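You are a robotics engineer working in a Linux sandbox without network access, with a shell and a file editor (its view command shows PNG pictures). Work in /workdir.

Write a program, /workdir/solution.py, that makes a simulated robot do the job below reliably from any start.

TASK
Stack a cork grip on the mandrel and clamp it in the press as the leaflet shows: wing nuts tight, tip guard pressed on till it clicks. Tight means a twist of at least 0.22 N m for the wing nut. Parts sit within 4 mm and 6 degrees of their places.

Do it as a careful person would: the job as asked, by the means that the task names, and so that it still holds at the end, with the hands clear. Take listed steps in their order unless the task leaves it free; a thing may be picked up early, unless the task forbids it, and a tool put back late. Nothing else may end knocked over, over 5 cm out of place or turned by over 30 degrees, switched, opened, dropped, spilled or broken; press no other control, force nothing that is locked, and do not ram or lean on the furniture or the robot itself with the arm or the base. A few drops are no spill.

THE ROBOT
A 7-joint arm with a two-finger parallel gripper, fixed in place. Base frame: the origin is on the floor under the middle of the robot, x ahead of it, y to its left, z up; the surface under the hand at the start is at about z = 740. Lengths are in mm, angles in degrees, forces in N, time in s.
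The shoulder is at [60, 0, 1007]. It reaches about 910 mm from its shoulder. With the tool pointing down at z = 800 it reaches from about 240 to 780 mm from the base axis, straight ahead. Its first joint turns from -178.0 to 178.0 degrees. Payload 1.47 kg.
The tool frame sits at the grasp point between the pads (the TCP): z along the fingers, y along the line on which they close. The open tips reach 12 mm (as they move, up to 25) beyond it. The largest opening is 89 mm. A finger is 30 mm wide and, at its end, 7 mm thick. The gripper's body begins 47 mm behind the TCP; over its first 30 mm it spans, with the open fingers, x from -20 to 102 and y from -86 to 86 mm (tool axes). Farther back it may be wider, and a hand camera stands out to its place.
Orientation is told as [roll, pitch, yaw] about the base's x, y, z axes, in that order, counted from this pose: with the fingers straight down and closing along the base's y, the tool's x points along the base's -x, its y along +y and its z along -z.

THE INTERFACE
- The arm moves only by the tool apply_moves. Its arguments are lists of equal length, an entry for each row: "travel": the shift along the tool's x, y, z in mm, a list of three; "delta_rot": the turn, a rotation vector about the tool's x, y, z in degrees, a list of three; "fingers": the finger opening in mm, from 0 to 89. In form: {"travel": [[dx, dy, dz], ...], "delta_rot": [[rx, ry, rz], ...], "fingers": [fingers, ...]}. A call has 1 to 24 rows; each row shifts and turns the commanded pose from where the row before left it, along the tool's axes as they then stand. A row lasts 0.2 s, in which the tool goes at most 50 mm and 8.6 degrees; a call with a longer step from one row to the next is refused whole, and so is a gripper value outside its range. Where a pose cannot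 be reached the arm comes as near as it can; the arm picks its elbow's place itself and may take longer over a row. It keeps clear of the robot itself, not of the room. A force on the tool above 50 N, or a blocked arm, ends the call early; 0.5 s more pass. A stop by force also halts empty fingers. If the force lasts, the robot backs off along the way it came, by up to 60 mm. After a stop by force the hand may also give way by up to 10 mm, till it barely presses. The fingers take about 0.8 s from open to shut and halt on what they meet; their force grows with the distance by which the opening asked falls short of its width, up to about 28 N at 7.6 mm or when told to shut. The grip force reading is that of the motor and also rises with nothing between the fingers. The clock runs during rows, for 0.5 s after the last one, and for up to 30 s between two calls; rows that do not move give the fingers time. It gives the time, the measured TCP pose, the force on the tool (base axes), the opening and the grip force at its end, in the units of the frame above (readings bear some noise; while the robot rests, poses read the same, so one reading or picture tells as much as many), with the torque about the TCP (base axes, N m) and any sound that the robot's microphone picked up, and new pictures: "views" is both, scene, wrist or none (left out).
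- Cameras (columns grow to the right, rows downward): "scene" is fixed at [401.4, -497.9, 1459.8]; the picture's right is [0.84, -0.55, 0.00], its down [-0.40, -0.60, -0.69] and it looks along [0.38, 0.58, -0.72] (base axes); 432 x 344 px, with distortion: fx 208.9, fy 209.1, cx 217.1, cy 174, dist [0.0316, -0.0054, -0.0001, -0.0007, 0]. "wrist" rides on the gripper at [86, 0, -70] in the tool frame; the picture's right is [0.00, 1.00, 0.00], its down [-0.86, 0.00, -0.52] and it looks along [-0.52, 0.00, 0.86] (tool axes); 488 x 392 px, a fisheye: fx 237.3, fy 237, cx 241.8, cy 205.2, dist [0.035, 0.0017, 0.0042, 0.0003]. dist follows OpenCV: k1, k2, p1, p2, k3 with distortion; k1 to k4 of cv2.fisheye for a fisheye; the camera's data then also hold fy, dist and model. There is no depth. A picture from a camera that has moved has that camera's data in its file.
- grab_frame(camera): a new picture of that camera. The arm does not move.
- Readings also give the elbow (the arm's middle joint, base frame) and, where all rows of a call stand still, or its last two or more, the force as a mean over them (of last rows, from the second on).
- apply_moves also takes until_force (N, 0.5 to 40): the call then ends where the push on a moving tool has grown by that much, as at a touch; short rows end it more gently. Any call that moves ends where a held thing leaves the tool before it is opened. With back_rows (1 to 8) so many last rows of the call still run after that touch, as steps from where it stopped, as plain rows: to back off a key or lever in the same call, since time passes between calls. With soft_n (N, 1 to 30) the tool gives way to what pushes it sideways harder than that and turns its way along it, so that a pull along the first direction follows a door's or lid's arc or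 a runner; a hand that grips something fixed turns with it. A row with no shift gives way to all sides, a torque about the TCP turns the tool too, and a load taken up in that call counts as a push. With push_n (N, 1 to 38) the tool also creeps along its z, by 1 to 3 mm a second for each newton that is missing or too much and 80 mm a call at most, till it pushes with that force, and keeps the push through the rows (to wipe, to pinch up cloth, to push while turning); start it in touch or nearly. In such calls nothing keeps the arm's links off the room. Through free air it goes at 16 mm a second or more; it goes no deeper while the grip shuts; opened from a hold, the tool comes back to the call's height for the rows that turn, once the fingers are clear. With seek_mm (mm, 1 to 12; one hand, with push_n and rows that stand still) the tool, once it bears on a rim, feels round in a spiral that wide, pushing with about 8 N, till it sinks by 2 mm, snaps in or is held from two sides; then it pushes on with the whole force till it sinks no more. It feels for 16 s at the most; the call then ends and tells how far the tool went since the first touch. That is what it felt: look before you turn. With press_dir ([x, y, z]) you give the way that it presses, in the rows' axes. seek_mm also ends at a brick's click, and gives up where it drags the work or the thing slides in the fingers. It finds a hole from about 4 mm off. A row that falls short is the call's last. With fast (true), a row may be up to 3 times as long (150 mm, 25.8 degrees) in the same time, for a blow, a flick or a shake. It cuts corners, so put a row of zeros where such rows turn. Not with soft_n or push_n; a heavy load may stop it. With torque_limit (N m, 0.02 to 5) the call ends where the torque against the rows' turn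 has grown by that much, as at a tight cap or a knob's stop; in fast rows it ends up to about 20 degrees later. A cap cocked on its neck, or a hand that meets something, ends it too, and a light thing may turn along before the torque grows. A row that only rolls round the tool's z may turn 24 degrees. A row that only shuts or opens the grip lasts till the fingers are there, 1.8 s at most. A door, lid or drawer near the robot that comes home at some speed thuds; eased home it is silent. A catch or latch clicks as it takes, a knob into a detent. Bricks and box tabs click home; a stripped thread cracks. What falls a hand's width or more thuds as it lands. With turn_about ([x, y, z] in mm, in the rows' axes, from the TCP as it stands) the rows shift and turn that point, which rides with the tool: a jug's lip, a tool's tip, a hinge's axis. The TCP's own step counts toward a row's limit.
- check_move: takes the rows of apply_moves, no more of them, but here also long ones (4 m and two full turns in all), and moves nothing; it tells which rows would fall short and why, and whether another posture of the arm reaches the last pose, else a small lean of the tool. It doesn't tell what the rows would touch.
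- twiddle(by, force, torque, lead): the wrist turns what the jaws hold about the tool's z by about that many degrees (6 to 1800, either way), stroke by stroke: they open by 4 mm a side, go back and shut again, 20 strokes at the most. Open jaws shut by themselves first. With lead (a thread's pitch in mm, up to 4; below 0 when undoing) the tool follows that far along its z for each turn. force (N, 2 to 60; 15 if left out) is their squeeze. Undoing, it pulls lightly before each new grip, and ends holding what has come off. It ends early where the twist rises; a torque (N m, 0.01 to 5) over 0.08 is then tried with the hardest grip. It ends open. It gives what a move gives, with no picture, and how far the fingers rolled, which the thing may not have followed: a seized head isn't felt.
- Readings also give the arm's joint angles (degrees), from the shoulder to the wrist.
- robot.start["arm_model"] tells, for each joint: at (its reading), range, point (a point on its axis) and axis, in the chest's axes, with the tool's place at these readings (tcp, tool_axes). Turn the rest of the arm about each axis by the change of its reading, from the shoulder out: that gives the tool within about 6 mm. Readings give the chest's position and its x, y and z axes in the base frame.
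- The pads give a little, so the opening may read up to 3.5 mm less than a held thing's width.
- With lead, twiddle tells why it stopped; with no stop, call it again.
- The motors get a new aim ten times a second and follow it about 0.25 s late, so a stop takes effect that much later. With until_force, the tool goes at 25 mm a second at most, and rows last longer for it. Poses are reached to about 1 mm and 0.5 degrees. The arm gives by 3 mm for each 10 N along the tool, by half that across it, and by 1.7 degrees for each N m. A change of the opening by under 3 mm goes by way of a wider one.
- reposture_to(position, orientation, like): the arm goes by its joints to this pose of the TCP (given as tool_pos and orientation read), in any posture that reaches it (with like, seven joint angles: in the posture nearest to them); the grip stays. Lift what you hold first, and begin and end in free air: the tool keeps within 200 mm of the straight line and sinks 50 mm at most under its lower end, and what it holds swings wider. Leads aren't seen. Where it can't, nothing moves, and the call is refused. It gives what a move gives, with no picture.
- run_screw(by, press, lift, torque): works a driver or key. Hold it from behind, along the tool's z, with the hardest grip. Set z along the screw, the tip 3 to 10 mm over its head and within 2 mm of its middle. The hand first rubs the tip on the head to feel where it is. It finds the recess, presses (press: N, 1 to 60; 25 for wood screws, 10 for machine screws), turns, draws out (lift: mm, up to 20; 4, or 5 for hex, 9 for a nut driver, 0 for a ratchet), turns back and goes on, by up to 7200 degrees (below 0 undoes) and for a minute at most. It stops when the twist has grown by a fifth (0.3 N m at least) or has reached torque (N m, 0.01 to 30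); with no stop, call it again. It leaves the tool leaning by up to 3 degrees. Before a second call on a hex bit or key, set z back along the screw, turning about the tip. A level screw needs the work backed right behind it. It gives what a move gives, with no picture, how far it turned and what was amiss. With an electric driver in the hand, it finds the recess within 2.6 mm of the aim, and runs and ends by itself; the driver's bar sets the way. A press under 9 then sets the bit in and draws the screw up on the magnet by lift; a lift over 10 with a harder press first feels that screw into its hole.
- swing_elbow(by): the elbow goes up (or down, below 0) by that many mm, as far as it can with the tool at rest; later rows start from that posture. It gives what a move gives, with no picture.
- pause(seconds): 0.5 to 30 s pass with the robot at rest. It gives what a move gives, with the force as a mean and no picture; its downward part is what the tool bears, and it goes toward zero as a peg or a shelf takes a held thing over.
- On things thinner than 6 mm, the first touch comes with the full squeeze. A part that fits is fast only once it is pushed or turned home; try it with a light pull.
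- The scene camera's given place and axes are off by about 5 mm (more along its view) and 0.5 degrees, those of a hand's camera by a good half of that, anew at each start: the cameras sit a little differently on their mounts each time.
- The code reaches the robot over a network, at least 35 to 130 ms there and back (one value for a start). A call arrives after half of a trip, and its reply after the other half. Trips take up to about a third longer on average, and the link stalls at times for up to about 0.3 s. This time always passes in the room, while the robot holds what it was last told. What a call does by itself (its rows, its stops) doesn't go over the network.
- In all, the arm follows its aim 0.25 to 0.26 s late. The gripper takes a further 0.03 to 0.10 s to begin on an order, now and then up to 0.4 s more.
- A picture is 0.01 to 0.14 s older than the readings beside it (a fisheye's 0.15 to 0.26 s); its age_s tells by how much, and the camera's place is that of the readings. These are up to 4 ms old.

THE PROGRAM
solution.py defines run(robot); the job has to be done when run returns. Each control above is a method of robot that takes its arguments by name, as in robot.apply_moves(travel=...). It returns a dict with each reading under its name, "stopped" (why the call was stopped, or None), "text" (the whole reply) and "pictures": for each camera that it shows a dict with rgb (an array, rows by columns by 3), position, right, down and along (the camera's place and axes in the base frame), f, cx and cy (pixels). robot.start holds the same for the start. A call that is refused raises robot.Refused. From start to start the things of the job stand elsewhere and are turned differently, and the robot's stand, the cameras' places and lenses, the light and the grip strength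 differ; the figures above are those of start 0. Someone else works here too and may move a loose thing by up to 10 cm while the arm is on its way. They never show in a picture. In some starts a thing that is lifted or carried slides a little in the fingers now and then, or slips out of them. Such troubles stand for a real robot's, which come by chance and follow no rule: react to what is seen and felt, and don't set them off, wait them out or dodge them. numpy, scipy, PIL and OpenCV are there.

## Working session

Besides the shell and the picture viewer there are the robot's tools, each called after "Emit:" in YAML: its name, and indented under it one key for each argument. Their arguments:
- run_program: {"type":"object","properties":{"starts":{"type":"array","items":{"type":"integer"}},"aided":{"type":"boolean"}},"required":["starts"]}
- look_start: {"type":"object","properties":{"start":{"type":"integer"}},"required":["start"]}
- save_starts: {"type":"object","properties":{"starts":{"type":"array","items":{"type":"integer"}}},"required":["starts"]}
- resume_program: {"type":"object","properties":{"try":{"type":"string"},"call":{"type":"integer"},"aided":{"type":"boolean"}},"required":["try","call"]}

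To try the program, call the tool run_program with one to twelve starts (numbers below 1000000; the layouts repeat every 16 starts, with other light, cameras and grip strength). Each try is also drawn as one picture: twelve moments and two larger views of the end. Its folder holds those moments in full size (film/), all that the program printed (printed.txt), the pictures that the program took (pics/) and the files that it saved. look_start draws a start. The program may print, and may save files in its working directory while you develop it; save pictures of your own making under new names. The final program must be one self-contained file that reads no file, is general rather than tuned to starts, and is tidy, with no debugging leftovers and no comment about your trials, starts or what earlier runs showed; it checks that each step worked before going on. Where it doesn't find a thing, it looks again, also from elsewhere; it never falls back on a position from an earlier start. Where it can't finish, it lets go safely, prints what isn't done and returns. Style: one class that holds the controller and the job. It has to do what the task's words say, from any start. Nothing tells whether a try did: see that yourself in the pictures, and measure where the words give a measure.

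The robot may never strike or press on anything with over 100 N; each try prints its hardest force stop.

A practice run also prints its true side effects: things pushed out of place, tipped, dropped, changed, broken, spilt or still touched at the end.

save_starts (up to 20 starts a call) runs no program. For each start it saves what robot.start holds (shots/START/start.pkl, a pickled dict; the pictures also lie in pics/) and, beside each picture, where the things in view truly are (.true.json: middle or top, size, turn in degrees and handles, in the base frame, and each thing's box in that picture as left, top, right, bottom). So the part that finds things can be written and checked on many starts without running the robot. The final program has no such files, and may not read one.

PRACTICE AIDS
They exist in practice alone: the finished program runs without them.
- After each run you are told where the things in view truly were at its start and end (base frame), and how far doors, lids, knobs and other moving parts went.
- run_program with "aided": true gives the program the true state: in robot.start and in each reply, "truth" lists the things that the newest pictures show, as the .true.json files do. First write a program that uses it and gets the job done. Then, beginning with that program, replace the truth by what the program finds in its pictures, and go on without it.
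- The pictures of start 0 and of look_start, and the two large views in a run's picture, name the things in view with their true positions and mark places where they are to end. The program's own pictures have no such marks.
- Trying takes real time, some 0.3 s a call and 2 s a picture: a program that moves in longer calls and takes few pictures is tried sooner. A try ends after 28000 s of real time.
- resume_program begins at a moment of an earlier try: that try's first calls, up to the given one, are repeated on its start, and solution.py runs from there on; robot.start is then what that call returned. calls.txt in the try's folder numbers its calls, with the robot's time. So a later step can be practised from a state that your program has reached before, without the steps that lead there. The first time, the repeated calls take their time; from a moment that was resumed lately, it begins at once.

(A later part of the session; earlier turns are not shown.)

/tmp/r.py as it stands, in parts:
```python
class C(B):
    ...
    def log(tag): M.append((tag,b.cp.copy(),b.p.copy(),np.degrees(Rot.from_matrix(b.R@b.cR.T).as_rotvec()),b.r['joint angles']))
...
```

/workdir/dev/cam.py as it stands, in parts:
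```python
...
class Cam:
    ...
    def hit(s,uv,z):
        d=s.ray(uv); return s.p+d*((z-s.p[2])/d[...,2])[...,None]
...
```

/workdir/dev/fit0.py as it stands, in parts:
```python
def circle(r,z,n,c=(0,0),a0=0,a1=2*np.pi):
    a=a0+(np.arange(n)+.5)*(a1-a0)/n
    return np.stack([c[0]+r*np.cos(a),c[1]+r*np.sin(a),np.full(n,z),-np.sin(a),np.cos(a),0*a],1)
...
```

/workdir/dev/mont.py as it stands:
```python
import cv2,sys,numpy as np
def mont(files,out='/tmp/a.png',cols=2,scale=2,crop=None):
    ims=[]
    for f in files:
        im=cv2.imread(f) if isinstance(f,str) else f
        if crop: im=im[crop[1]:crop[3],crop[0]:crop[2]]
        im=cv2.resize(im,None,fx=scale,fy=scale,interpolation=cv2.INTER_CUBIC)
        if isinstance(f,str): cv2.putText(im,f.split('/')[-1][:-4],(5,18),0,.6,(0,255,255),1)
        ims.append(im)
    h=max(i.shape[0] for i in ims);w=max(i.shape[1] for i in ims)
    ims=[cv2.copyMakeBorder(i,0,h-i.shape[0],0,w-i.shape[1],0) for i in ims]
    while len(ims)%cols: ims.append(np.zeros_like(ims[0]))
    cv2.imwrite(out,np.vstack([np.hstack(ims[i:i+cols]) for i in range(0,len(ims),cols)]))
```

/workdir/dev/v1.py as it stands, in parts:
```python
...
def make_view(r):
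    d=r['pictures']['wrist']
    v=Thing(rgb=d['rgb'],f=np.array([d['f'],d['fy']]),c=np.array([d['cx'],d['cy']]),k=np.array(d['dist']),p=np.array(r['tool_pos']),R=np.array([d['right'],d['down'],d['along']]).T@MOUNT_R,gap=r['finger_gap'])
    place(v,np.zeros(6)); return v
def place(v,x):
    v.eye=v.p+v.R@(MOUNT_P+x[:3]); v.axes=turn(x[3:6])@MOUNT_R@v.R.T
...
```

View /tmp/a.png

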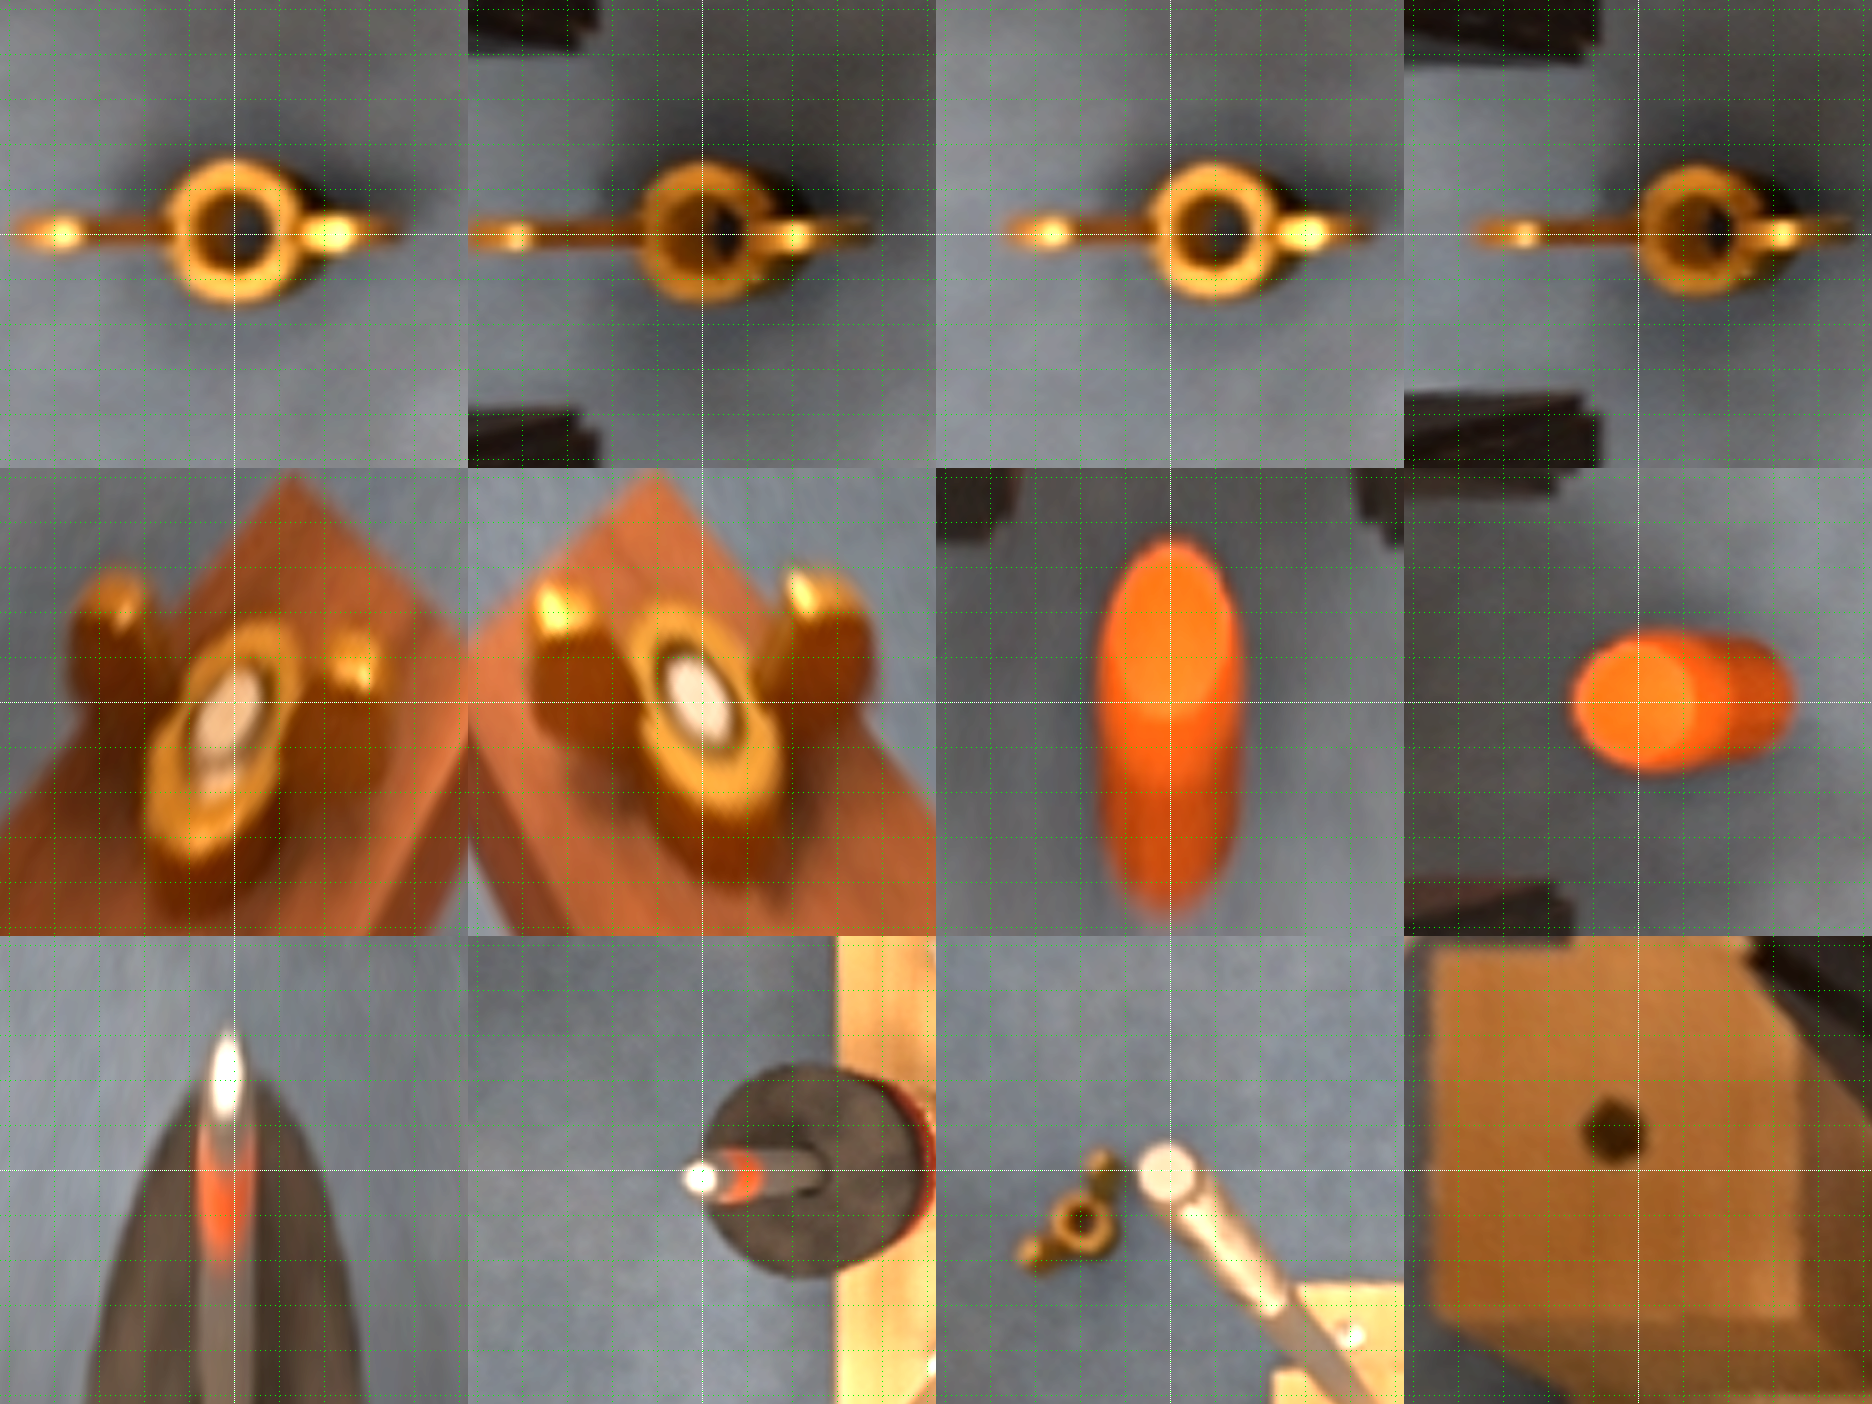

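```bash
mkdir -p /workdir/src; cd /workdir/src; cat > a_head.py <<'E'
"""Stack a cork grip on its mandrel, clamp it in the press and cap the tip.

Lengths are in mm, angles in degrees. A hand pose is [x, y, z, heading, tilt, roll]:
the camera side of the hand faces the heading, and a positive tilt swings the
fingertips towards it. A part's pose is the middle of its foot and a rotation.
"""
from types import SimpleNamespace as Record

import cv2
import numpy as np
from scipy import ndimage
from scipy.optimize import least_squares
from scipy.spatial.transform import Rotation

# The parts, and the order of the rings on the leaflet from the bottom up.
TABLE = 740.0
STACK = ["black", "red", "plain", "plain", "long", "green", "long", "plain", "red", "black"]
HEIGHT = dict(black=12.7, red=12.7, green=12.7, plain=12.7, long=25.4, bar=15.0, nut=20.0, guard=18.0)
WIDTH = dict.fromkeys(STACK, 31.5) | dict(bar=40.0, nut=16.0, guard=16.0, mandrel=6.0)
BASE_TOP = TABLE + 25.0
POST_TOP = TABLE + 201.5
POST_SPACING = 60.0
HOLDER_HEIGHT = 35.0
MANDREL_LENGTH = 212.0
MANDREL_TOP = TABLE + 215.0
HUB_HEIGHT = 10.0
PITCH = 1.25

# Log colours against the mat: lightness, red over green, green over blue.
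COLOUR = dict(black=(-0.5, 0.2, 0.21), red=(-0.2, 1.03, 0.32), green=(-0.12, -0.35, 0.63),
              plain=(0.5, 0.27, 0.48))

# The robot.
SHOULDER = np.array([60.0, 0.0, 1007.0])
UPPER_ARM, FOREARM = 297.6, 351.2
CAMERA_AT = np.array([86.15, 0.0, -69.65])
CAMERA_AXES = Rotation.from_euler("xyz", [0.06, 31.13, -89.97], degrees=True).as_matrix()
TRAVEL_Z = TABLE + 270.0

# The overhead map of the bench.
CELL = 2.0
GRID = np.dstack(np.meshgrid(np.arange(190, 1010, CELL), np.arange(-660, 660, CELL), indexing="ij"))
UP = np.array([0.0, 0.0, 1.0])


# ---------------------------------------------------------------- geometry

def norm(v):
    return np.linalg.norm(v, axis=-1)


def wrap(angle, period=360.0):
    return (angle + period / 2) % period - period / 2


def turn(vector):
    return Rotation.from_rotvec(vector, degrees=True).as_matrix()


def level(angle):
    """The level unit vector at this angle."""
    angle = np.radians(angle)
    return np.stack([np.cos(angle), np.sin(angle), 0 * angle], -1)


def bearing(v):
    return np.degrees(np.arctan2(v[..., 1], v[..., 0]))


def hand_axes(pose):
    angles = np.asarray(pose, float)[..., 3:] * [1, -1, 1]
    return Rotation.from_euler("ZYX", angles, degrees=True).as_matrix() * [1, -1, -1]


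def hand_angles(axes, heading):
    """Heading, tilt and roll of these tool axes, the heading counted near the given one."""
    angles = Rotation.from_matrix(axes * [1, -1, -1]).as_euler("ZYX", degrees=True) * [1, -1, 1]
    angles[0] = heading + wrap(angles[0] - heading)
    return angles


def fingertip(gap):
    """How far the fingertips stand beyond the TCP at this opening."""
    return np.sqrt(55 ** 2 - (gap / 2 - 8.2) ** 2) - 30


def hand_boxes(gap):
    """The hand as boxes in tool axes (low and high corner): four of the body, then the fingers."""
    half, tip = gap / 2, fingertip(gap)
    boxes = [[(-37, -52, -190), (37, 52, -47)], [(-57, -17, -122), (-30, 17, -82)],
             [(72, -22, -100), (105, 22, -65)], [(30, -20, -150), (90, 20, -90)]]
    for x, inner, outer, back, front in [(15, half, half + 7.5, tip - 14, tip),
                                         (15, half, half + 15, tip - 42, tip - 14),
                                         (16, half + 5, half + 27, tip - 55, tip - 33),
                                         (16, half + 12, min(86, half + 46), -75, tip - 50)]:
        boxes += [[(-x, inner, back), (x, outer, front)], [(-x, -outer, back), (x, -inner, front)]]
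    return np.array(boxes, float)


def lattice(low, high, counts):
    sides = [np.linspace(*side) for side in zip(low, high, counts)]
    return np.stack(np.meshgrid(*sides, indexing="ij"), -1).reshape(-1, len(sides))

E
cat > b_vision.py <<'E'

# ---------------------------------------------------------------- camera

def make_view(reply, mount):
    """The wrist picture of a reply, with the tool's pose and the pixels that the hand leaves free."""
    data = reply["pictures"]["wrist"]
    rgb = data["rgb"].astype(np.float32)
    view = Record(rgb=rgb, log=np.log(cv2.GaussianBlur(rgb, (0, 0), 0.6) + 8),
                  focal=np.array([data["f"], data["fy"]]), centre=np.array([data["cx"], data["cy"]]),
                  lens=np.array(data["dist"]), tcp=np.array(reply["tool_pos"], float),
                  tool=np.array([data["right"], data["down"], data["along"]]).T @ CAMERA_AXES)
    set_mount(view, mount)
    rows, columns = np.indices(rgb.shape[:2])
    hidden = ((rows >= 335) | (np.hypot(columns - data["cx"], rows - data["cy"]) > 255)).astype(np.uint8)
    hidden[0] = hidden[:, 0] = hidden[:, -1] = 1
    for low, high in hand_boxes(reply["finger_gap"])[4:]:
        corners = project(view, view.tcp + lattice(low, high, (5, 5, 5)) @ view.tool.T)
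        cv2.fillConvexPoly(hidden, cv2.convexHull(corners.astype(np.int32)), 1)
    view.free = 1 - cv2.dilate(hidden, np.ones((5, 5), np.uint8))
    return view


def set_mount(view, mount):
    """Place the camera, given how it is shifted and turned on its mount."""
    view.eye = view.tcp + view.tool @ (CAMERA_AT + mount[:3])
    view.axes = turn(mount[3:6]) @ CAMERA_AXES @ view.tool.T


def project(view, points):
    local = (points - view.eye) @ view.axes.T
    radius = np.maximum(np.hypot(local[..., 0], local[..., 1]), 1e-9)
    angle = np.arctan2(radius, local[..., 2])
    bent = angle * (1 + angle ** 2 * np.polyval(view.lens[::-1], angle ** 2))
    return local[..., :2] * (bent / radius)[..., None] * view.focal + view.centre


def sample(image, pixels, mode=cv2.INTER_LINEAR):
    table = pixels.reshape(-1, pixels.shape[-2], 2).astype(np.float32)
    values = cv2.remap(image, table, None, mode, borderMode=cv2.BORDER_REPLICATE)
    return values.reshape(pixels.shape[:-1] + image.shape[2:])


def in_sight(view, points):
    return sample(view.free, project(view, points), cv2.INTER_NEAREST) > 0


def dark_spot(view, point, radius, search):
    """The pixel of a hole of this radius within `search` pixels of where the point shows, or None."""
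    size = radius * view.focal[0] / norm(point - view.eye)
    corner = np.round(project(view, point)).astype(int) - 24
    if not in_sight(view, point + 14 * level(np.arange(0, 360, 45))).all():
        return None
    pixels = corner + np.indices((49, 49)).T
    patch = sample(view.rgb, pixels)[..., :2].max(-1)
    soft = cv2.GaussianBlur(patch, (0, 0), 0.4 * size)
    around = [ndimage.shift(soft, step[:2], order=1, mode="nearest")
              for step in (1.6 * size + 1) * level(np.arange(0, 360, 45))]
    depth = np.where(norm(pixels - corner - 24) <= search, np.min(around, 0) - soft, 0)
    spot = pixels.reshape(-1, 2)[depth.argmax()].astype(float)
    for _ in range(4):
        away = norm(pixels - spot)
        rim, floor = np.median(patch[(away > size + 1.5) & (away < size + 3)]), patch[away < size + 0.5].min()
        if floor > 0.7 * rim or depth.max() < 0.15 * rim:
            return None
        weight = np.clip((rim - patch) / (rim - floor) - 0.25, 0, 0.5) * (away < size + 2)
        spot = np.tensordot(weight, pixels, 2) / weight.sum()
    return spot


def calibrate(views, holes, heights):
    """Find the camera's offset on its mount from holes seen in several views.

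    `heights` holds the heights at which each hole may lie. Returns the offset and the holes' places.
    """
    mount, points = np.zeros(6), np.array(holes, float)
    for search, height_error in ((11, 8.0), (4, 4.0), (2.5, 0.15)):
        seen = [[(k, dark_spot(view, point, 3.5, search)) for k, point in enumerate(points)
                 if view.eye[2] - point[2] > 0.72 * norm(view.eye - point)] for view in views]
        seen = [[(k, spot) for k, spot in spots if spot is not None] for spots in seen]
        prior = np.array(holes, float)
        if height_error < 8:
            prior[:, 2] = [min(options, key=lambda h: abs(h - z)) for options, z in zip(heights, points[:, 2])]

        def misfit(x):
            trial = x[6:].reshape(-1, 3)
            errors = [x[:3] / 30, x[3:6] / 3, ((trial - prior) * 0.2 / [8, 8, height_error]).ravel()]
            for view, spots in zip(views, seen):
                set_mount(view, x[:6])
                pixels = project(view, trial)
                errors += [pixels[k] - spot for k, spot in spots]
            return np.concatenate(errors)

        best = least_squares(misfit, np.r_[mount, points.ravel()], loss="soft_l1", f_scale=0.3, max_nfev=30).x
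        best = least_squares(misfit, best, loss="cauchy", f_scale=0.3, max_nfev=15).x
        misfit(best)
        mount, points = best[:6], best[6:].reshape(-1, 3)
    return mount, points


# ---------------------------------------------------------------- edge models
# An outline is an array of edge points, each followed by the edge's direction there.

def arc(radius, z, count, middle=0.0, half=180.0, at=(0, 0)):
    angles = middle + half * ((2 * np.arange(count) + 1) / count - 1)
    return np.hstack([radius * level(angles) + [*at, z], level(angles + 90)])


def line(start, end, count):
    start, way = np.array(start, float), np.subtract(end, start)
    return np.hstack([start + way * (np.arange(count)[:, None] + 0.5) / count, np.tile(way / norm(way), (count, 1))])


def flanks(eye, radius, low, high, count, at=(0, 0)):
    """The two lines along which an upright cylinder stands out, and the half angle between them."""
    eye = eye - [*at, 0]
    half = np.degrees(np.arccos(min(1, radius / np.hypot(*eye[:2]))))
    feet = radius * level(bearing(eye) + np.array([-half, half])) + [*at, 0]
    return np.vstack([line(foot + low * UP, foot + high * UP, count) for foot in feet]), half


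def block(eye, half_x, half_y, height, spacing):
    """The top edges of a block and the bottom edges that face the eye."""
    corners = np.array([[1, 1, 0], [-1, 1, 0], [-1, -1, 0], [1, -1, 0]]) * [half_x, half_y, 0]
    edges = []
    for a, b in zip(corners, np.roll(corners, -1, 0)):
        count = int(norm(a - b) / spacing)
        edges.append(line(a + height * UP, b + height * UP, count))
        if (eye - a) @ (a + b) > 0:
            edges.append(line(a, b, count // 2))
    return np.vstack(edges)


def outline(kind, eye):
    """The edges of a part that show from this eye, in the part's own axes."""
    facing = bearing(eye)
    if kind in STACK:
        near, far = (HEIGHT[kind], 0) if eye[2] > 0 else (0, HEIGHT[kind])
        sides, half = flanks(eye, 15.5, near, far, 1 + int(HEIGHT[kind] / norm(eye) * np.hypot(*eye[:2]) / 2))
        edges = [arc(15.5, near, 48), arc(3.3, near, 20)]
        if half > 40:
            edges += [sides, arc(15.5, far, 20, facing, half)]
    elif kind == "bar":
        edges = [block(eye, 82, 20, 15, 5), arc(3.65, 15, 20)]
        edges += [arc(4.65, 15, 20, at=(x, 0)) for x in (-POST_SPACING, POST_SPACING)]
    elif kind == "nut":
        edges = [arc(8, HUB_HEIGHT, 14, middle, 68) for middle in (90, -90)] + [arc(4.3, HUB_HEIGHT, 16)]
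        for x in (-13, 13):
            rim = arc(6.5, 0, 10, 90 - 2 * x, 65, (x, 13.5))[:, [0, 2, 1, 3, 5, 4]]
            edges += [rim + [0, y, 0, 0, 0, 0] for y in (-1.65, 1.65)]
    elif kind == "guard":
        sides, half = flanks(eye, 7.8, 3, 14, 5)
        edges = [arc(6.6, 18, 16, facing + 180, 70), arc(6.6, 18, 6, facing, 60), sides,
                 arc(7, 0, 14, facing, 70)] if half > 70 else [arc(7.9, 14, 40)]
    elif kind == "press":
        edges = [block(eye, 85, 35, 25, 6), arc(3.3, 25, 24)]
        for x in (-POST_SPACING, POST_SPACING):
            edges += [arc(3.3, POST_TOP - TABLE, 16, at=(x, 0)), flanks(eye, 4, 90, 198, 14, (x, 0))[0]]
    elif kind == "holder":
        edges = [block(eye, 20, 20, HOLDER_HEIGHT, 3), block(eye, 40, 20, 3, 6)]
    elif kind == "tip":
        edges = [arc(1.8, 0, 12), flanks(eye, 3, -24, -3, 14)[0], arc(3, -3.5, 6, facing, 70),
                 arc(3, -9.5, 6, facing, 70)]
    else:
        edges = [flanks(eye, 3, 0, 120, 24)[0], arc(2.7, 0, 16, facing, 80)]
    return np.vstack(edges)


def fit(views, kind, place, axes, span, frame=np.eye(3), held=False):
    """Lay a part's edges on the pictures' edges.

    The search covers `span` (three shifts, three turns) either way along the frame's axes.
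    Returns the place, the axes and the mean strength of the edges.
    """
    span, parts = np.array(span, float), []
    for view in views:
        edges = outline(kind, (view.eye - place) @ axes)
        if not held:
            edges = edges[in_sight(view, place + edges[:, :3] @ axes.T)]
        if len(edges):
            points = place + edges[:, :3] @ axes.T
            along = project(view, points + 0.1 * edges[:, 3:] @ axes.T) - project(view, points)
            shade = view.log.mean(-1, keepdims=True)
            parts.append((view, 2 * view.log - 1.4 * shade, edges[:, :3],
                          along[:, ::-1] * [-1, 1] / (norm(along)[:, None] + 1e-9)))
    if not parts:
        return place, axes, 0.0

    def strength(trials, step):
        turned = turn(trials[:, 3:] @ frame.T) @ axes
        steps = []
        for view, image, points, across in parts:
            pixels = project(view, points @ turned.transpose(0, 2, 1) + (place + trials[:, :3] @ frame.T)[:, None])
            steps.append(norm(sample(image, pixels + step * across, cv2.INTER_CUBIC)
                              - sample(image, pixels - step * across, cv2.INTER_CUBIC)))
        return np.sqrt(np.hstack(steps) + 0.02).mean(1)

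    random = np.random.default_rng(0)
    trials = random.uniform(-1, 1, (900, 6)) * span
    for stage in range(8):
        scores = strength(trials, 1.6 if stage < 2 else 0.9)
        best = trials[np.argsort(-scores)[:20]]
        spread = 1.3 * np.cov(best.T) + np.diag((0.005 * span) ** 2)
        fresh = random.multivariate_normal(best[:8].mean(0), spread, 160)
        trials = np.vstack([best, np.clip(fresh, -1.2 * span, 1.2 * span)])
    x = best[:8].mean(0)
    return place + frame @ x[:3], turn(frame @ x[3:]) @ axes, float(scores.max())


# ---------------------------------------------------------------- the overhead map

def overhead(view):
    """One view laid on the map: log colour against the mat, how unlike the mat it is, and what it covers."""
    points = np.dstack([GRID, np.full(GRID.shape[:2], TABLE + 10)])
    covered = in_sight(view, points) & (view.eye[2] - points[..., 2] > 0.6 * norm(points - view.eye))
    colour = sample(view.log, project(view, points))
    colour -= np.median(colour[covered & (abs(GRID - [580, 0]) < [300, 500]).all(-1)], axis=0)
    light = colour.mean(-1)
    hue = norm(colour - light[..., None])
    mat = (covered & (hue < 0.12)).astype(np.float32)
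    shade, weight = (cv2.blur(cv2.blur(layer, (25, 25)), (25, 25)) for layer in (light * mat, mat))
    light -= shade / (weight + 1e-3)
    tones = np.dstack([light, colour[..., 0] - colour[..., 1], colour[..., 1] - colour[..., 2]])
    return tones, np.maximum(hue / 0.2, abs(light) / 0.3), covered


def merge(views):
    """The colours and the occupied cells on which most of the views agree."""
    tones, odd, covered = map(np.array, zip(*map(overhead, views)))
    count = covered.sum(0)
    odd = np.take_along_axis(np.sort(np.where(covered, odd, 99), 0), ((count - 1).clip(0) // 3)[None], 0)[0]
    tones = np.sort(np.where(covered[..., None], tones, 99), 0)
    middle = [np.take_along_axis(tones, k.clip(0)[None, ..., None], 0)[0] for k in ((count - 1) // 2, count // 2)]
    return np.mean(middle, 0), (odd > 1) & (count > 0)


def footprint(centre, yaw, half_x, half_y, cells=GRID):
    local = (cells - centre[:2]) @ turn(yaw * UP)[:2, :2]
    return (abs(local) <= [half_x, half_y]).all(-1)


def find_block(kind, mask, half_x, half_y):
    """The rectangle of this size that best fills the mask while standing free, or None."""
    reach = CELL * np.ceil((np.hypot(half_x, half_y) + 12) / CELL)
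    cells = np.dstack(np.meshgrid(*[np.arange(-reach, reach + 1, CELL)] * 2, indexing="ij"))
    best, found = 0.62, None
    for yaw in range(0, 180, 4):
        inside = footprint(np.zeros(2), yaw, half_x, half_y, cells)
        margin = footprint(np.zeros(2), yaw, half_x + 12, half_y + 12, cells) & ~inside
        score = cv2.filter2D(mask.astype(np.float32), -1, inside / inside.sum() - margin / margin.sum())
        if score.max() > best:
            best = score.max()
            found = Record(kind=kind, place=np.r_[GRID.reshape(-1, 2)[score.argmax()], TABLE], axes=turn(yaw * UP))
    return found


def find_discs(mask, radius):
    """The middles of the blobs at least this thick, thickest first; they are cleared from the mask."""
    found = []
    while True:
        depth = CELL * cv2.distanceTransform(mask.astype(np.uint8), cv2.DIST_L2, 5)
        peak = cv2.GaussianBlur(depth, (0, 0), 1.0).argmax()
        if depth.flat[peak] < radius:
            return found
        found.append(GRID.reshape(-1, 2)[peak])
        mask &= norm(GRID - found[-1]) > 21


def mean_tone(tones, mask, centre, radius):
    return np.median(tones[mask & (norm(GRID - centre[:2]) <= radius)], axis=0)


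def ring_colour(tone):
    return min(COLOUR, key=lambda name: norm((tone - COLOUR[name]) * [0.6, 1, 1]))


def read_map(views, fixed):
    """The parts on the mat, roughly placed, and points on everything else that stands there.

    The press and the holder are looked for only if they are not yet among the `fixed` things.
    """
    tones, occupied = merge(views)
    labels, _ = ndimage.label(occupied)
    large = occupied & (np.bincount(labels.ravel())[labels] * CELL ** 2 > 30000)
    clear, _ = ndimage.label(~occupied)
    mask = (occupied | (np.bincount(clear.ravel())[clear] * CELL ** 2 < 120)) & ~large
    known, parts = {thing.kind: thing for thing in fixed}, []
    for kind, half_x, half_y, tint in (("press", 115, 36, tones[..., 1] < 0.45), ("bar", 83, 21, tones[..., 1] > 0.35),
                                       ("holder", 40, 22, tones[..., 1] < 0.5)):
        thing = known.get(kind) or find_block(kind, mask & tint, half_x, half_y)
        if thing:
            parts.append(thing)
            mask &= ~footprint(thing.place, bearing(thing.axes[:, 0]), half_x + 5, half_y + 4)
    for radius in (12.5, 4.5):
        for centre in find_discs(mask, radius):
            tone = mean_tone(tones, occupied, centre, 10 if radius > 10 else 6)
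            kind = ring_colour(tone) if radius > 10 else "guard" if tone[1] > 0.43 else "nut"
            parts.append(Record(kind=kind, place=np.r_[centre, TABLE], axes=np.eye(3), tone=tone))
    # The leaflet leans back from its front edge.
    large = ndimage.binary_opening(large & (GRID[..., 0] > 400), iterations=2)
    rise = np.minimum(np.cumsum(large, 0) * CELL * 1.9, 275)
    others = np.dstack([GRID, TABLE + rise])[::4, ::4][large[::4, ::4]]
    return parts, others

E
cat > /workdir/dev/tv.py <<'E'
import pickle,sys,time,numpy as np
np.set_printoptions(precision=2,suppress=True,linewidth=200)
exec(open('/workdir/src/a_head.py').read()+open('/workdir/src/b_vision.py').read())
NAME={'steel mandrel':'mandrel','press bar':'bar','wing nut':'nut','tip guard':'guard','cork grip leaflet':'leaflet'}
def load(s):
    L=pickle.load(open(f'/workdir/data/s{s}.pkl','rb')); T={}
    for r in L:
        for o in r['truth']: T[tuple(o['centre'])]=dict(o,kind=NAME.get(o['name'],o['name'].split()[0]))
    return L,list(T.values())
def near(T,p): return min(T,key=lambda o:norm(np.array(o['centre'][:2])-p[:2]))
def draw(view,kind,place,axes,size=30,k=5,gain=1.5):
    E=outline(kind,(view.eye-place)@axes); uv=project(view,place+E[:,:3]@axes.T); m=np.round((uv.min(0)+uv.max(0))/2)
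    w=cv2.getRectSubPix(np.ascontiguousarray(view.rgb[...,::-1]).astype(np.uint8),(2*size+1,2*size+1),(float(np.clip(m[0],0,487)),float(np.clip(m[1],0,391))))
    w=cv2.resize(cv2.convertScaleAbs(w,alpha=gain),None,fx=k,fy=k,interpolation=cv2.INTER_CUBIC)
    for p in (uv-m+size+.5)*k-.5: cv2.circle(w,(int(p[0]*8),int(p[1]*8)),8,(0,255,0),-1,cv2.LINE_AA,3)
    return w
sys.path.insert(0,'/workdir/dev')
from mont import mont
E
cat > /tmp/t.py <<'E'
exec(open('/workdir/dev/tv.py').read())
for s in range(16):
    L,T=load(s); t=time.time(); V=[make_view(r,np.zeros(6)) for r in L]; P,O=read_map(V,[])
    msg=[]; hit=set()
    for p in P:
        if p.kind=='press': continue
        o=near(T,p.place); d=norm(np.array(o['centre'][:2])-p.place[:2]); k={'long':'plain','mandrel':'holder'}.get(o['kind'],o['kind'])
        if k!=p.kind or d>9: msg.append(f"{p.kind}@{p.place[:2]} {getattr(p,'tone','')} (true {o['kind']} {d:.0f})")
        else: hit.add(id(o))
    print(s,round(time.time()-t,1),len(P),len(O),msg,'missed',[(o['kind'],o['centre']) for o in T if id(o) not in hit and o['kind']!='leaflet'])
E
python3 /tmp/t.py
```

```text
0 2.6 17 1641 ['nut@[676. 346.] [-0.55  0.22  0.23] (true black 3)', 'nut@[662. 266.] [-0.57  0.22  0.22] (true black 2)', 'nut@[916. 524.] [-0.15  0.25  0.27] (true black 297)'] missed [('black', [664.0, 267.0, 746.0]), ('black', [676.0, 349.0, 746.0])]
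1 2.5 19 1203 ['black@[926. 494.] [-0.29  0.29  0.32] (true epoxy 20)', 'nut@[946. 472.] [0.4  0.18 0.28] (true epoxy 10)', 'nut@[914. 518.] [-0.39  0.08  0.11] (true epoxy 46)'] missed [('epoxy', [940.0, 480.0, 800.0])]
2 2.5 17 1434 ['nut@[916. 532.] [-0.29  0.21  0.22] (true long 294)'] missed []
3 2.5 16 1216 ['nut@[870. 146.] [-0.59  0.21  0.22] (true black 3)'] missed [('black', [868.0, 144.0, 746.0])]
4 2.5 17 1349 ['nut@[920. 524.] [-0.12  0.26  0.24] (true long 223)'] missed []
5 2.6 29 1232 ['plain@[942. 430.] [0.38 0.22 0.29] (true epoxy 2)', 'plain@[916. 508.] [0.17 0.31 0.36] (true epoxy 18)', 'nut@[966. 450.] [0.47 0.23 0.3 ] (true epoxy 33)', 'nut@[906. 538.] [-0.49  0.09  0.15] (true epoxy 30)', 'nut@[190. 658.] [-0.06  0.28  0.3 ] (true black 475)', 'nut@[224. 658.] [-0.12  0.26  0.26] (true black 454)', 'nut@[766. 658.] [-0.07  0.24  0.25] (true epoxy 214)', 'nut@[800. 658.] [-0.12  0.27  0.28] (true epoxy 190)', 'nut@[834. 658.] [-0.1   0.27  0.3 ] (true epoxy 168)', 'nut@[866. 658.] [-0.1   0.28  0.3 ] (true epoxy 152)', 'nut@[720. 658.] [-0.05  0.25  0.24] (true epoxy 251)', 'nut@[252. 658.] [-0.09  0.28  0.28] (true black 438)', 'nut@[680. 658.] [-0.08  0.24  0.23] (true epoxy 286)'] missed [('epoxy', [940.0, 430.0, 800.0]), ('epoxy', [930.0, 520.0, 800.0])]
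6 2.5 17 1448 ['nut@[916. 528.] [-0.33  0.21  0.22] (true long 295)'] missed []
7 2.7 36 1918 ['plain@[ 216. -660.] [0.02 0.38 0.58] (true bar 567)', 'nut@[ 654. -660.] [-0.11  0.39  0.63] (true leaflet 394)', 'nut@[ 694. -660.] [-0.13  0.39  0.64] (true leaflet 380)', 'nut@[ 734. -660.] [-0.22  0.4   0.66] (true leaflet 370)', 'guard@[ 804. -660.] [-0.57  0.44  0.72] (true leaflet 362)', 'guard@[ 844. -660.] [-0.62  0.45  0.76] (true leaflet 364)', 'nut@[512.  82.] [-0.53  0.21  0.22] (true black 3)', 'nut@[ 622. -660.] [-0.08  0.39  0.61] (true leaflet 408)', 'nut@[792. 166.] [-0.12 -0.36  0.64] (true green 3)', 'nut@[ 248. -660.] [-0.05  0.41  0.65] (true bar 551)', 'guard@[ 772. -660.] [-0.57  0.45  0.71] (true leaflet 364)', 'nut@[ 286. -660.] [-0.04  0.37  0.57] (true bar 533)', 'nut@[ 324. -660.] [-0.01  0.37  0.57] (true bar 518)', 'nut@[ 362. -660.] [-0.03  0.38  0.59] (true bar 504)', 'nut@[ 400. -660.] [-0.07  0.38  0.59] (true bar 494)', 'nut@[ 438. -660.] [-0.09  0.38  0.61] (true bar 486)', 'nut@[ 476. -660.] [-0.12  0.37  0.59] (true bar 481)', 'nut@[ 514. -660.] [-0.08  0.38  0.59] (true leaflet 468)', 'nut@[ 552. -660.] [-0.11  0.38  0.61] (true leaflet 445)', 'nut@[ 586. -660.] [-0.09  0.38  0.61] (true leaflet 426)', 'nut@[724. -28.] [-0.51  0.2   0.2 ] (true black 1)', 'guard@[ 874. -660.] [-0.59  0.45  0.76] (true leaflet 368)', 'nut@[ 190. -654.] [0.04 0.33 0.46] (true bar 577)'] missed [('black', [510.0, 84.0, 746.0]), ('green', [791.0, 163.0, 746.0]), ('black', [723.0, -29.0, 746.0])]
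8 2.4 17 1293 ['nut@[916. 528.] [-0.34  0.18  0.18] (true plain 267)'] missed []
9 2.5 20 1215 ['plain@[930. 482.] [0.13 0.24 0.28] (true epoxy 10)', 'nut@[918. 506.] [-0.39  0.07  0.11] (true epoxy 34)', 'nut@[952. 466.] [0.47 0.21 0.28] (true epoxy 18)', 'nut@[904. 568.] [-0.58  0.17  0.13] (true epoxy 95)'] missed [('epoxy', [940.0, 480.0, 800.0])]
10 2.6 22 1326 ['plain@[932. 468.] [0.37 0.25 0.29] (true epoxy 88)', 'plain@[948. 380.] [0.31 0.24 0.28] (true epoxy 8)', 'plain@[990. 440.] [0.74 0.2  0.25] (true epoxy 78)', 'nut@[918. 494.] [-0.5   0.11  0.14] (true epoxy 116)', 'nut@[972. 396.] [0.23 0.27 0.32] (true epoxy 36)', 'nut@[960. 460.] [0.37 0.32 0.31] (true epoxy 82)'] missed [('epoxy', [940.0, 380.0, 800.0])]
11 2.5 22 1513 ['plain@[936. 432.] [0.32 0.22 0.27] (true epoxy 4)', 'plain@[912. 522.] [0.06 0.32 0.35] (true epoxy 96)', 'nut@[960. 450.] [0.27 0.25 0.31] (true epoxy 28)', 'nut@[900. 550.] [-0.41  0.07  0.12] (true epoxy 126)', 'nut@[912. 448.] [-0.48  0.07  0.1 ] (true epoxy 33)', 'nut@[932. 504.] [0.29 0.38 0.43] (true epoxy 74)'] missed [('epoxy', [940.0, 430.0, 800.0])]
12 2.4 16 872 [] missed []
13 2.5 23 1364 ['plain@[928. 472.] [0.23 0.28 0.35] (true epoxy 93)', 'plain@[942. 384.] [0.27 0.26 0.32] (true epoxy 4)', 'nut@[912. 500.] [-0.51  0.11  0.17] (true epoxy 123)', 'nut@[990. 440.] [0.68 0.19 0.28] (true epoxy 78)', 'nut@[970. 398.] [0.26 0.27 0.34] (true epoxy 35)', 'nut@[954. 460.] [0.32 0.37 0.43] (true epoxy 81)', 'nut@[922. 400.] [-0.58  0.1   0.13] (true epoxy 27)'] missed [('epoxy', [940.0, 380.0, 800.0])]
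14 2.6 25 1675 ['plain@[930. 420.] [0.32 0.28 0.34] (true epoxy 0)', 'black@[1008.  424.] [-0.42  0.2   0.22] (true epoxy 78)', 'plain@[940. 332.] [0.26 0.25 0.31] (true epoxy 2)', 'plain@[972. 416.] [0.25 0.43 0.67] (true epoxy 42)', 'guard@[360. -72.] [-0.16  0.43  0.77] (true nut 2)', 'guard@[954. 440.] [-0.07  0.52  0.82] (true epoxy 31)', 'nut@[966. 344.] [0.26 0.28 0.33] (true epoxy 30)', 'nut@[992. 446.] [-0.83  0.2   0.16] (true epoxy 67)', 'nut@[922. 446.] [-0.13  0.18  0.19] (true epoxy 27)', 'guard@[970. 460.] [0.12 0.54 0.63] (true epoxy 57)'] missed [('nut', [360.0, -70.0, 750.0]), ('epoxy', [940.0, 330.0, 800.0]), ('epoxy', [930.0, 420.0, 800.0])]
15 2.5 17 945 ['plain@[986. 430.] [0.57 0.21 0.29] (true plain 244)'] missed []
```

```bash
cd /workdir; cat > /tmp/t.py <<'E'
exec(open('/workdir/dev/tv.py').read())
ims=[];rows=[]
for s in range(16):
    L,T=load(s); V=[make_view(r,np.zeros(6)) for r in L]; tones,occ=merge(V)
    for o in T:
        if o['kind'] in('nut','guard','black','green'):
            i,j=((np.array(o['centre'][:2])-[190,-660])/2).astype(int)
            if o['kind'] in('nut','guard'): rows.append((o['kind'],mean_tone(tones,occ,np.array(o['centre']),6),occ[i-12:i+13,j-12:j+13].sum()*4))
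            if s in(0,3,7,14,1,13):
                t=tones[i-18:i+19,j-18:j+19]; im=np.dstack([t[...,0]-t[...,2],t[...,0],t[...,0]+t[...,1]]); im=np.clip(np.exp(im)*[120,90,70],0,255).astype(np.uint8)
                ims.append(np.hstack([im,np.dstack([occ[i-18:i+19,j-18:j+19]*np.uint8(255)]*3)]))
mont(ims,cols=6,scale=4)
for k in('nut','guard'):
    A=np.array([np.r_[r[1],r[1][1]/r[1][2],r[2]] for r in rows if r[0]==k]); print(k,A.min(0),A.max(0))
E
python3 /tmp/t.py
```

```text
nut [ -0.4    0.18   0.36   0.41 248.  ] [  0.08   0.43   0.77   0.74 672.  ]
guard [ -0.81   0.55   0.53   0.9  296.  ] [  0.27   0.81   0.85   1.17 416.  ]
```

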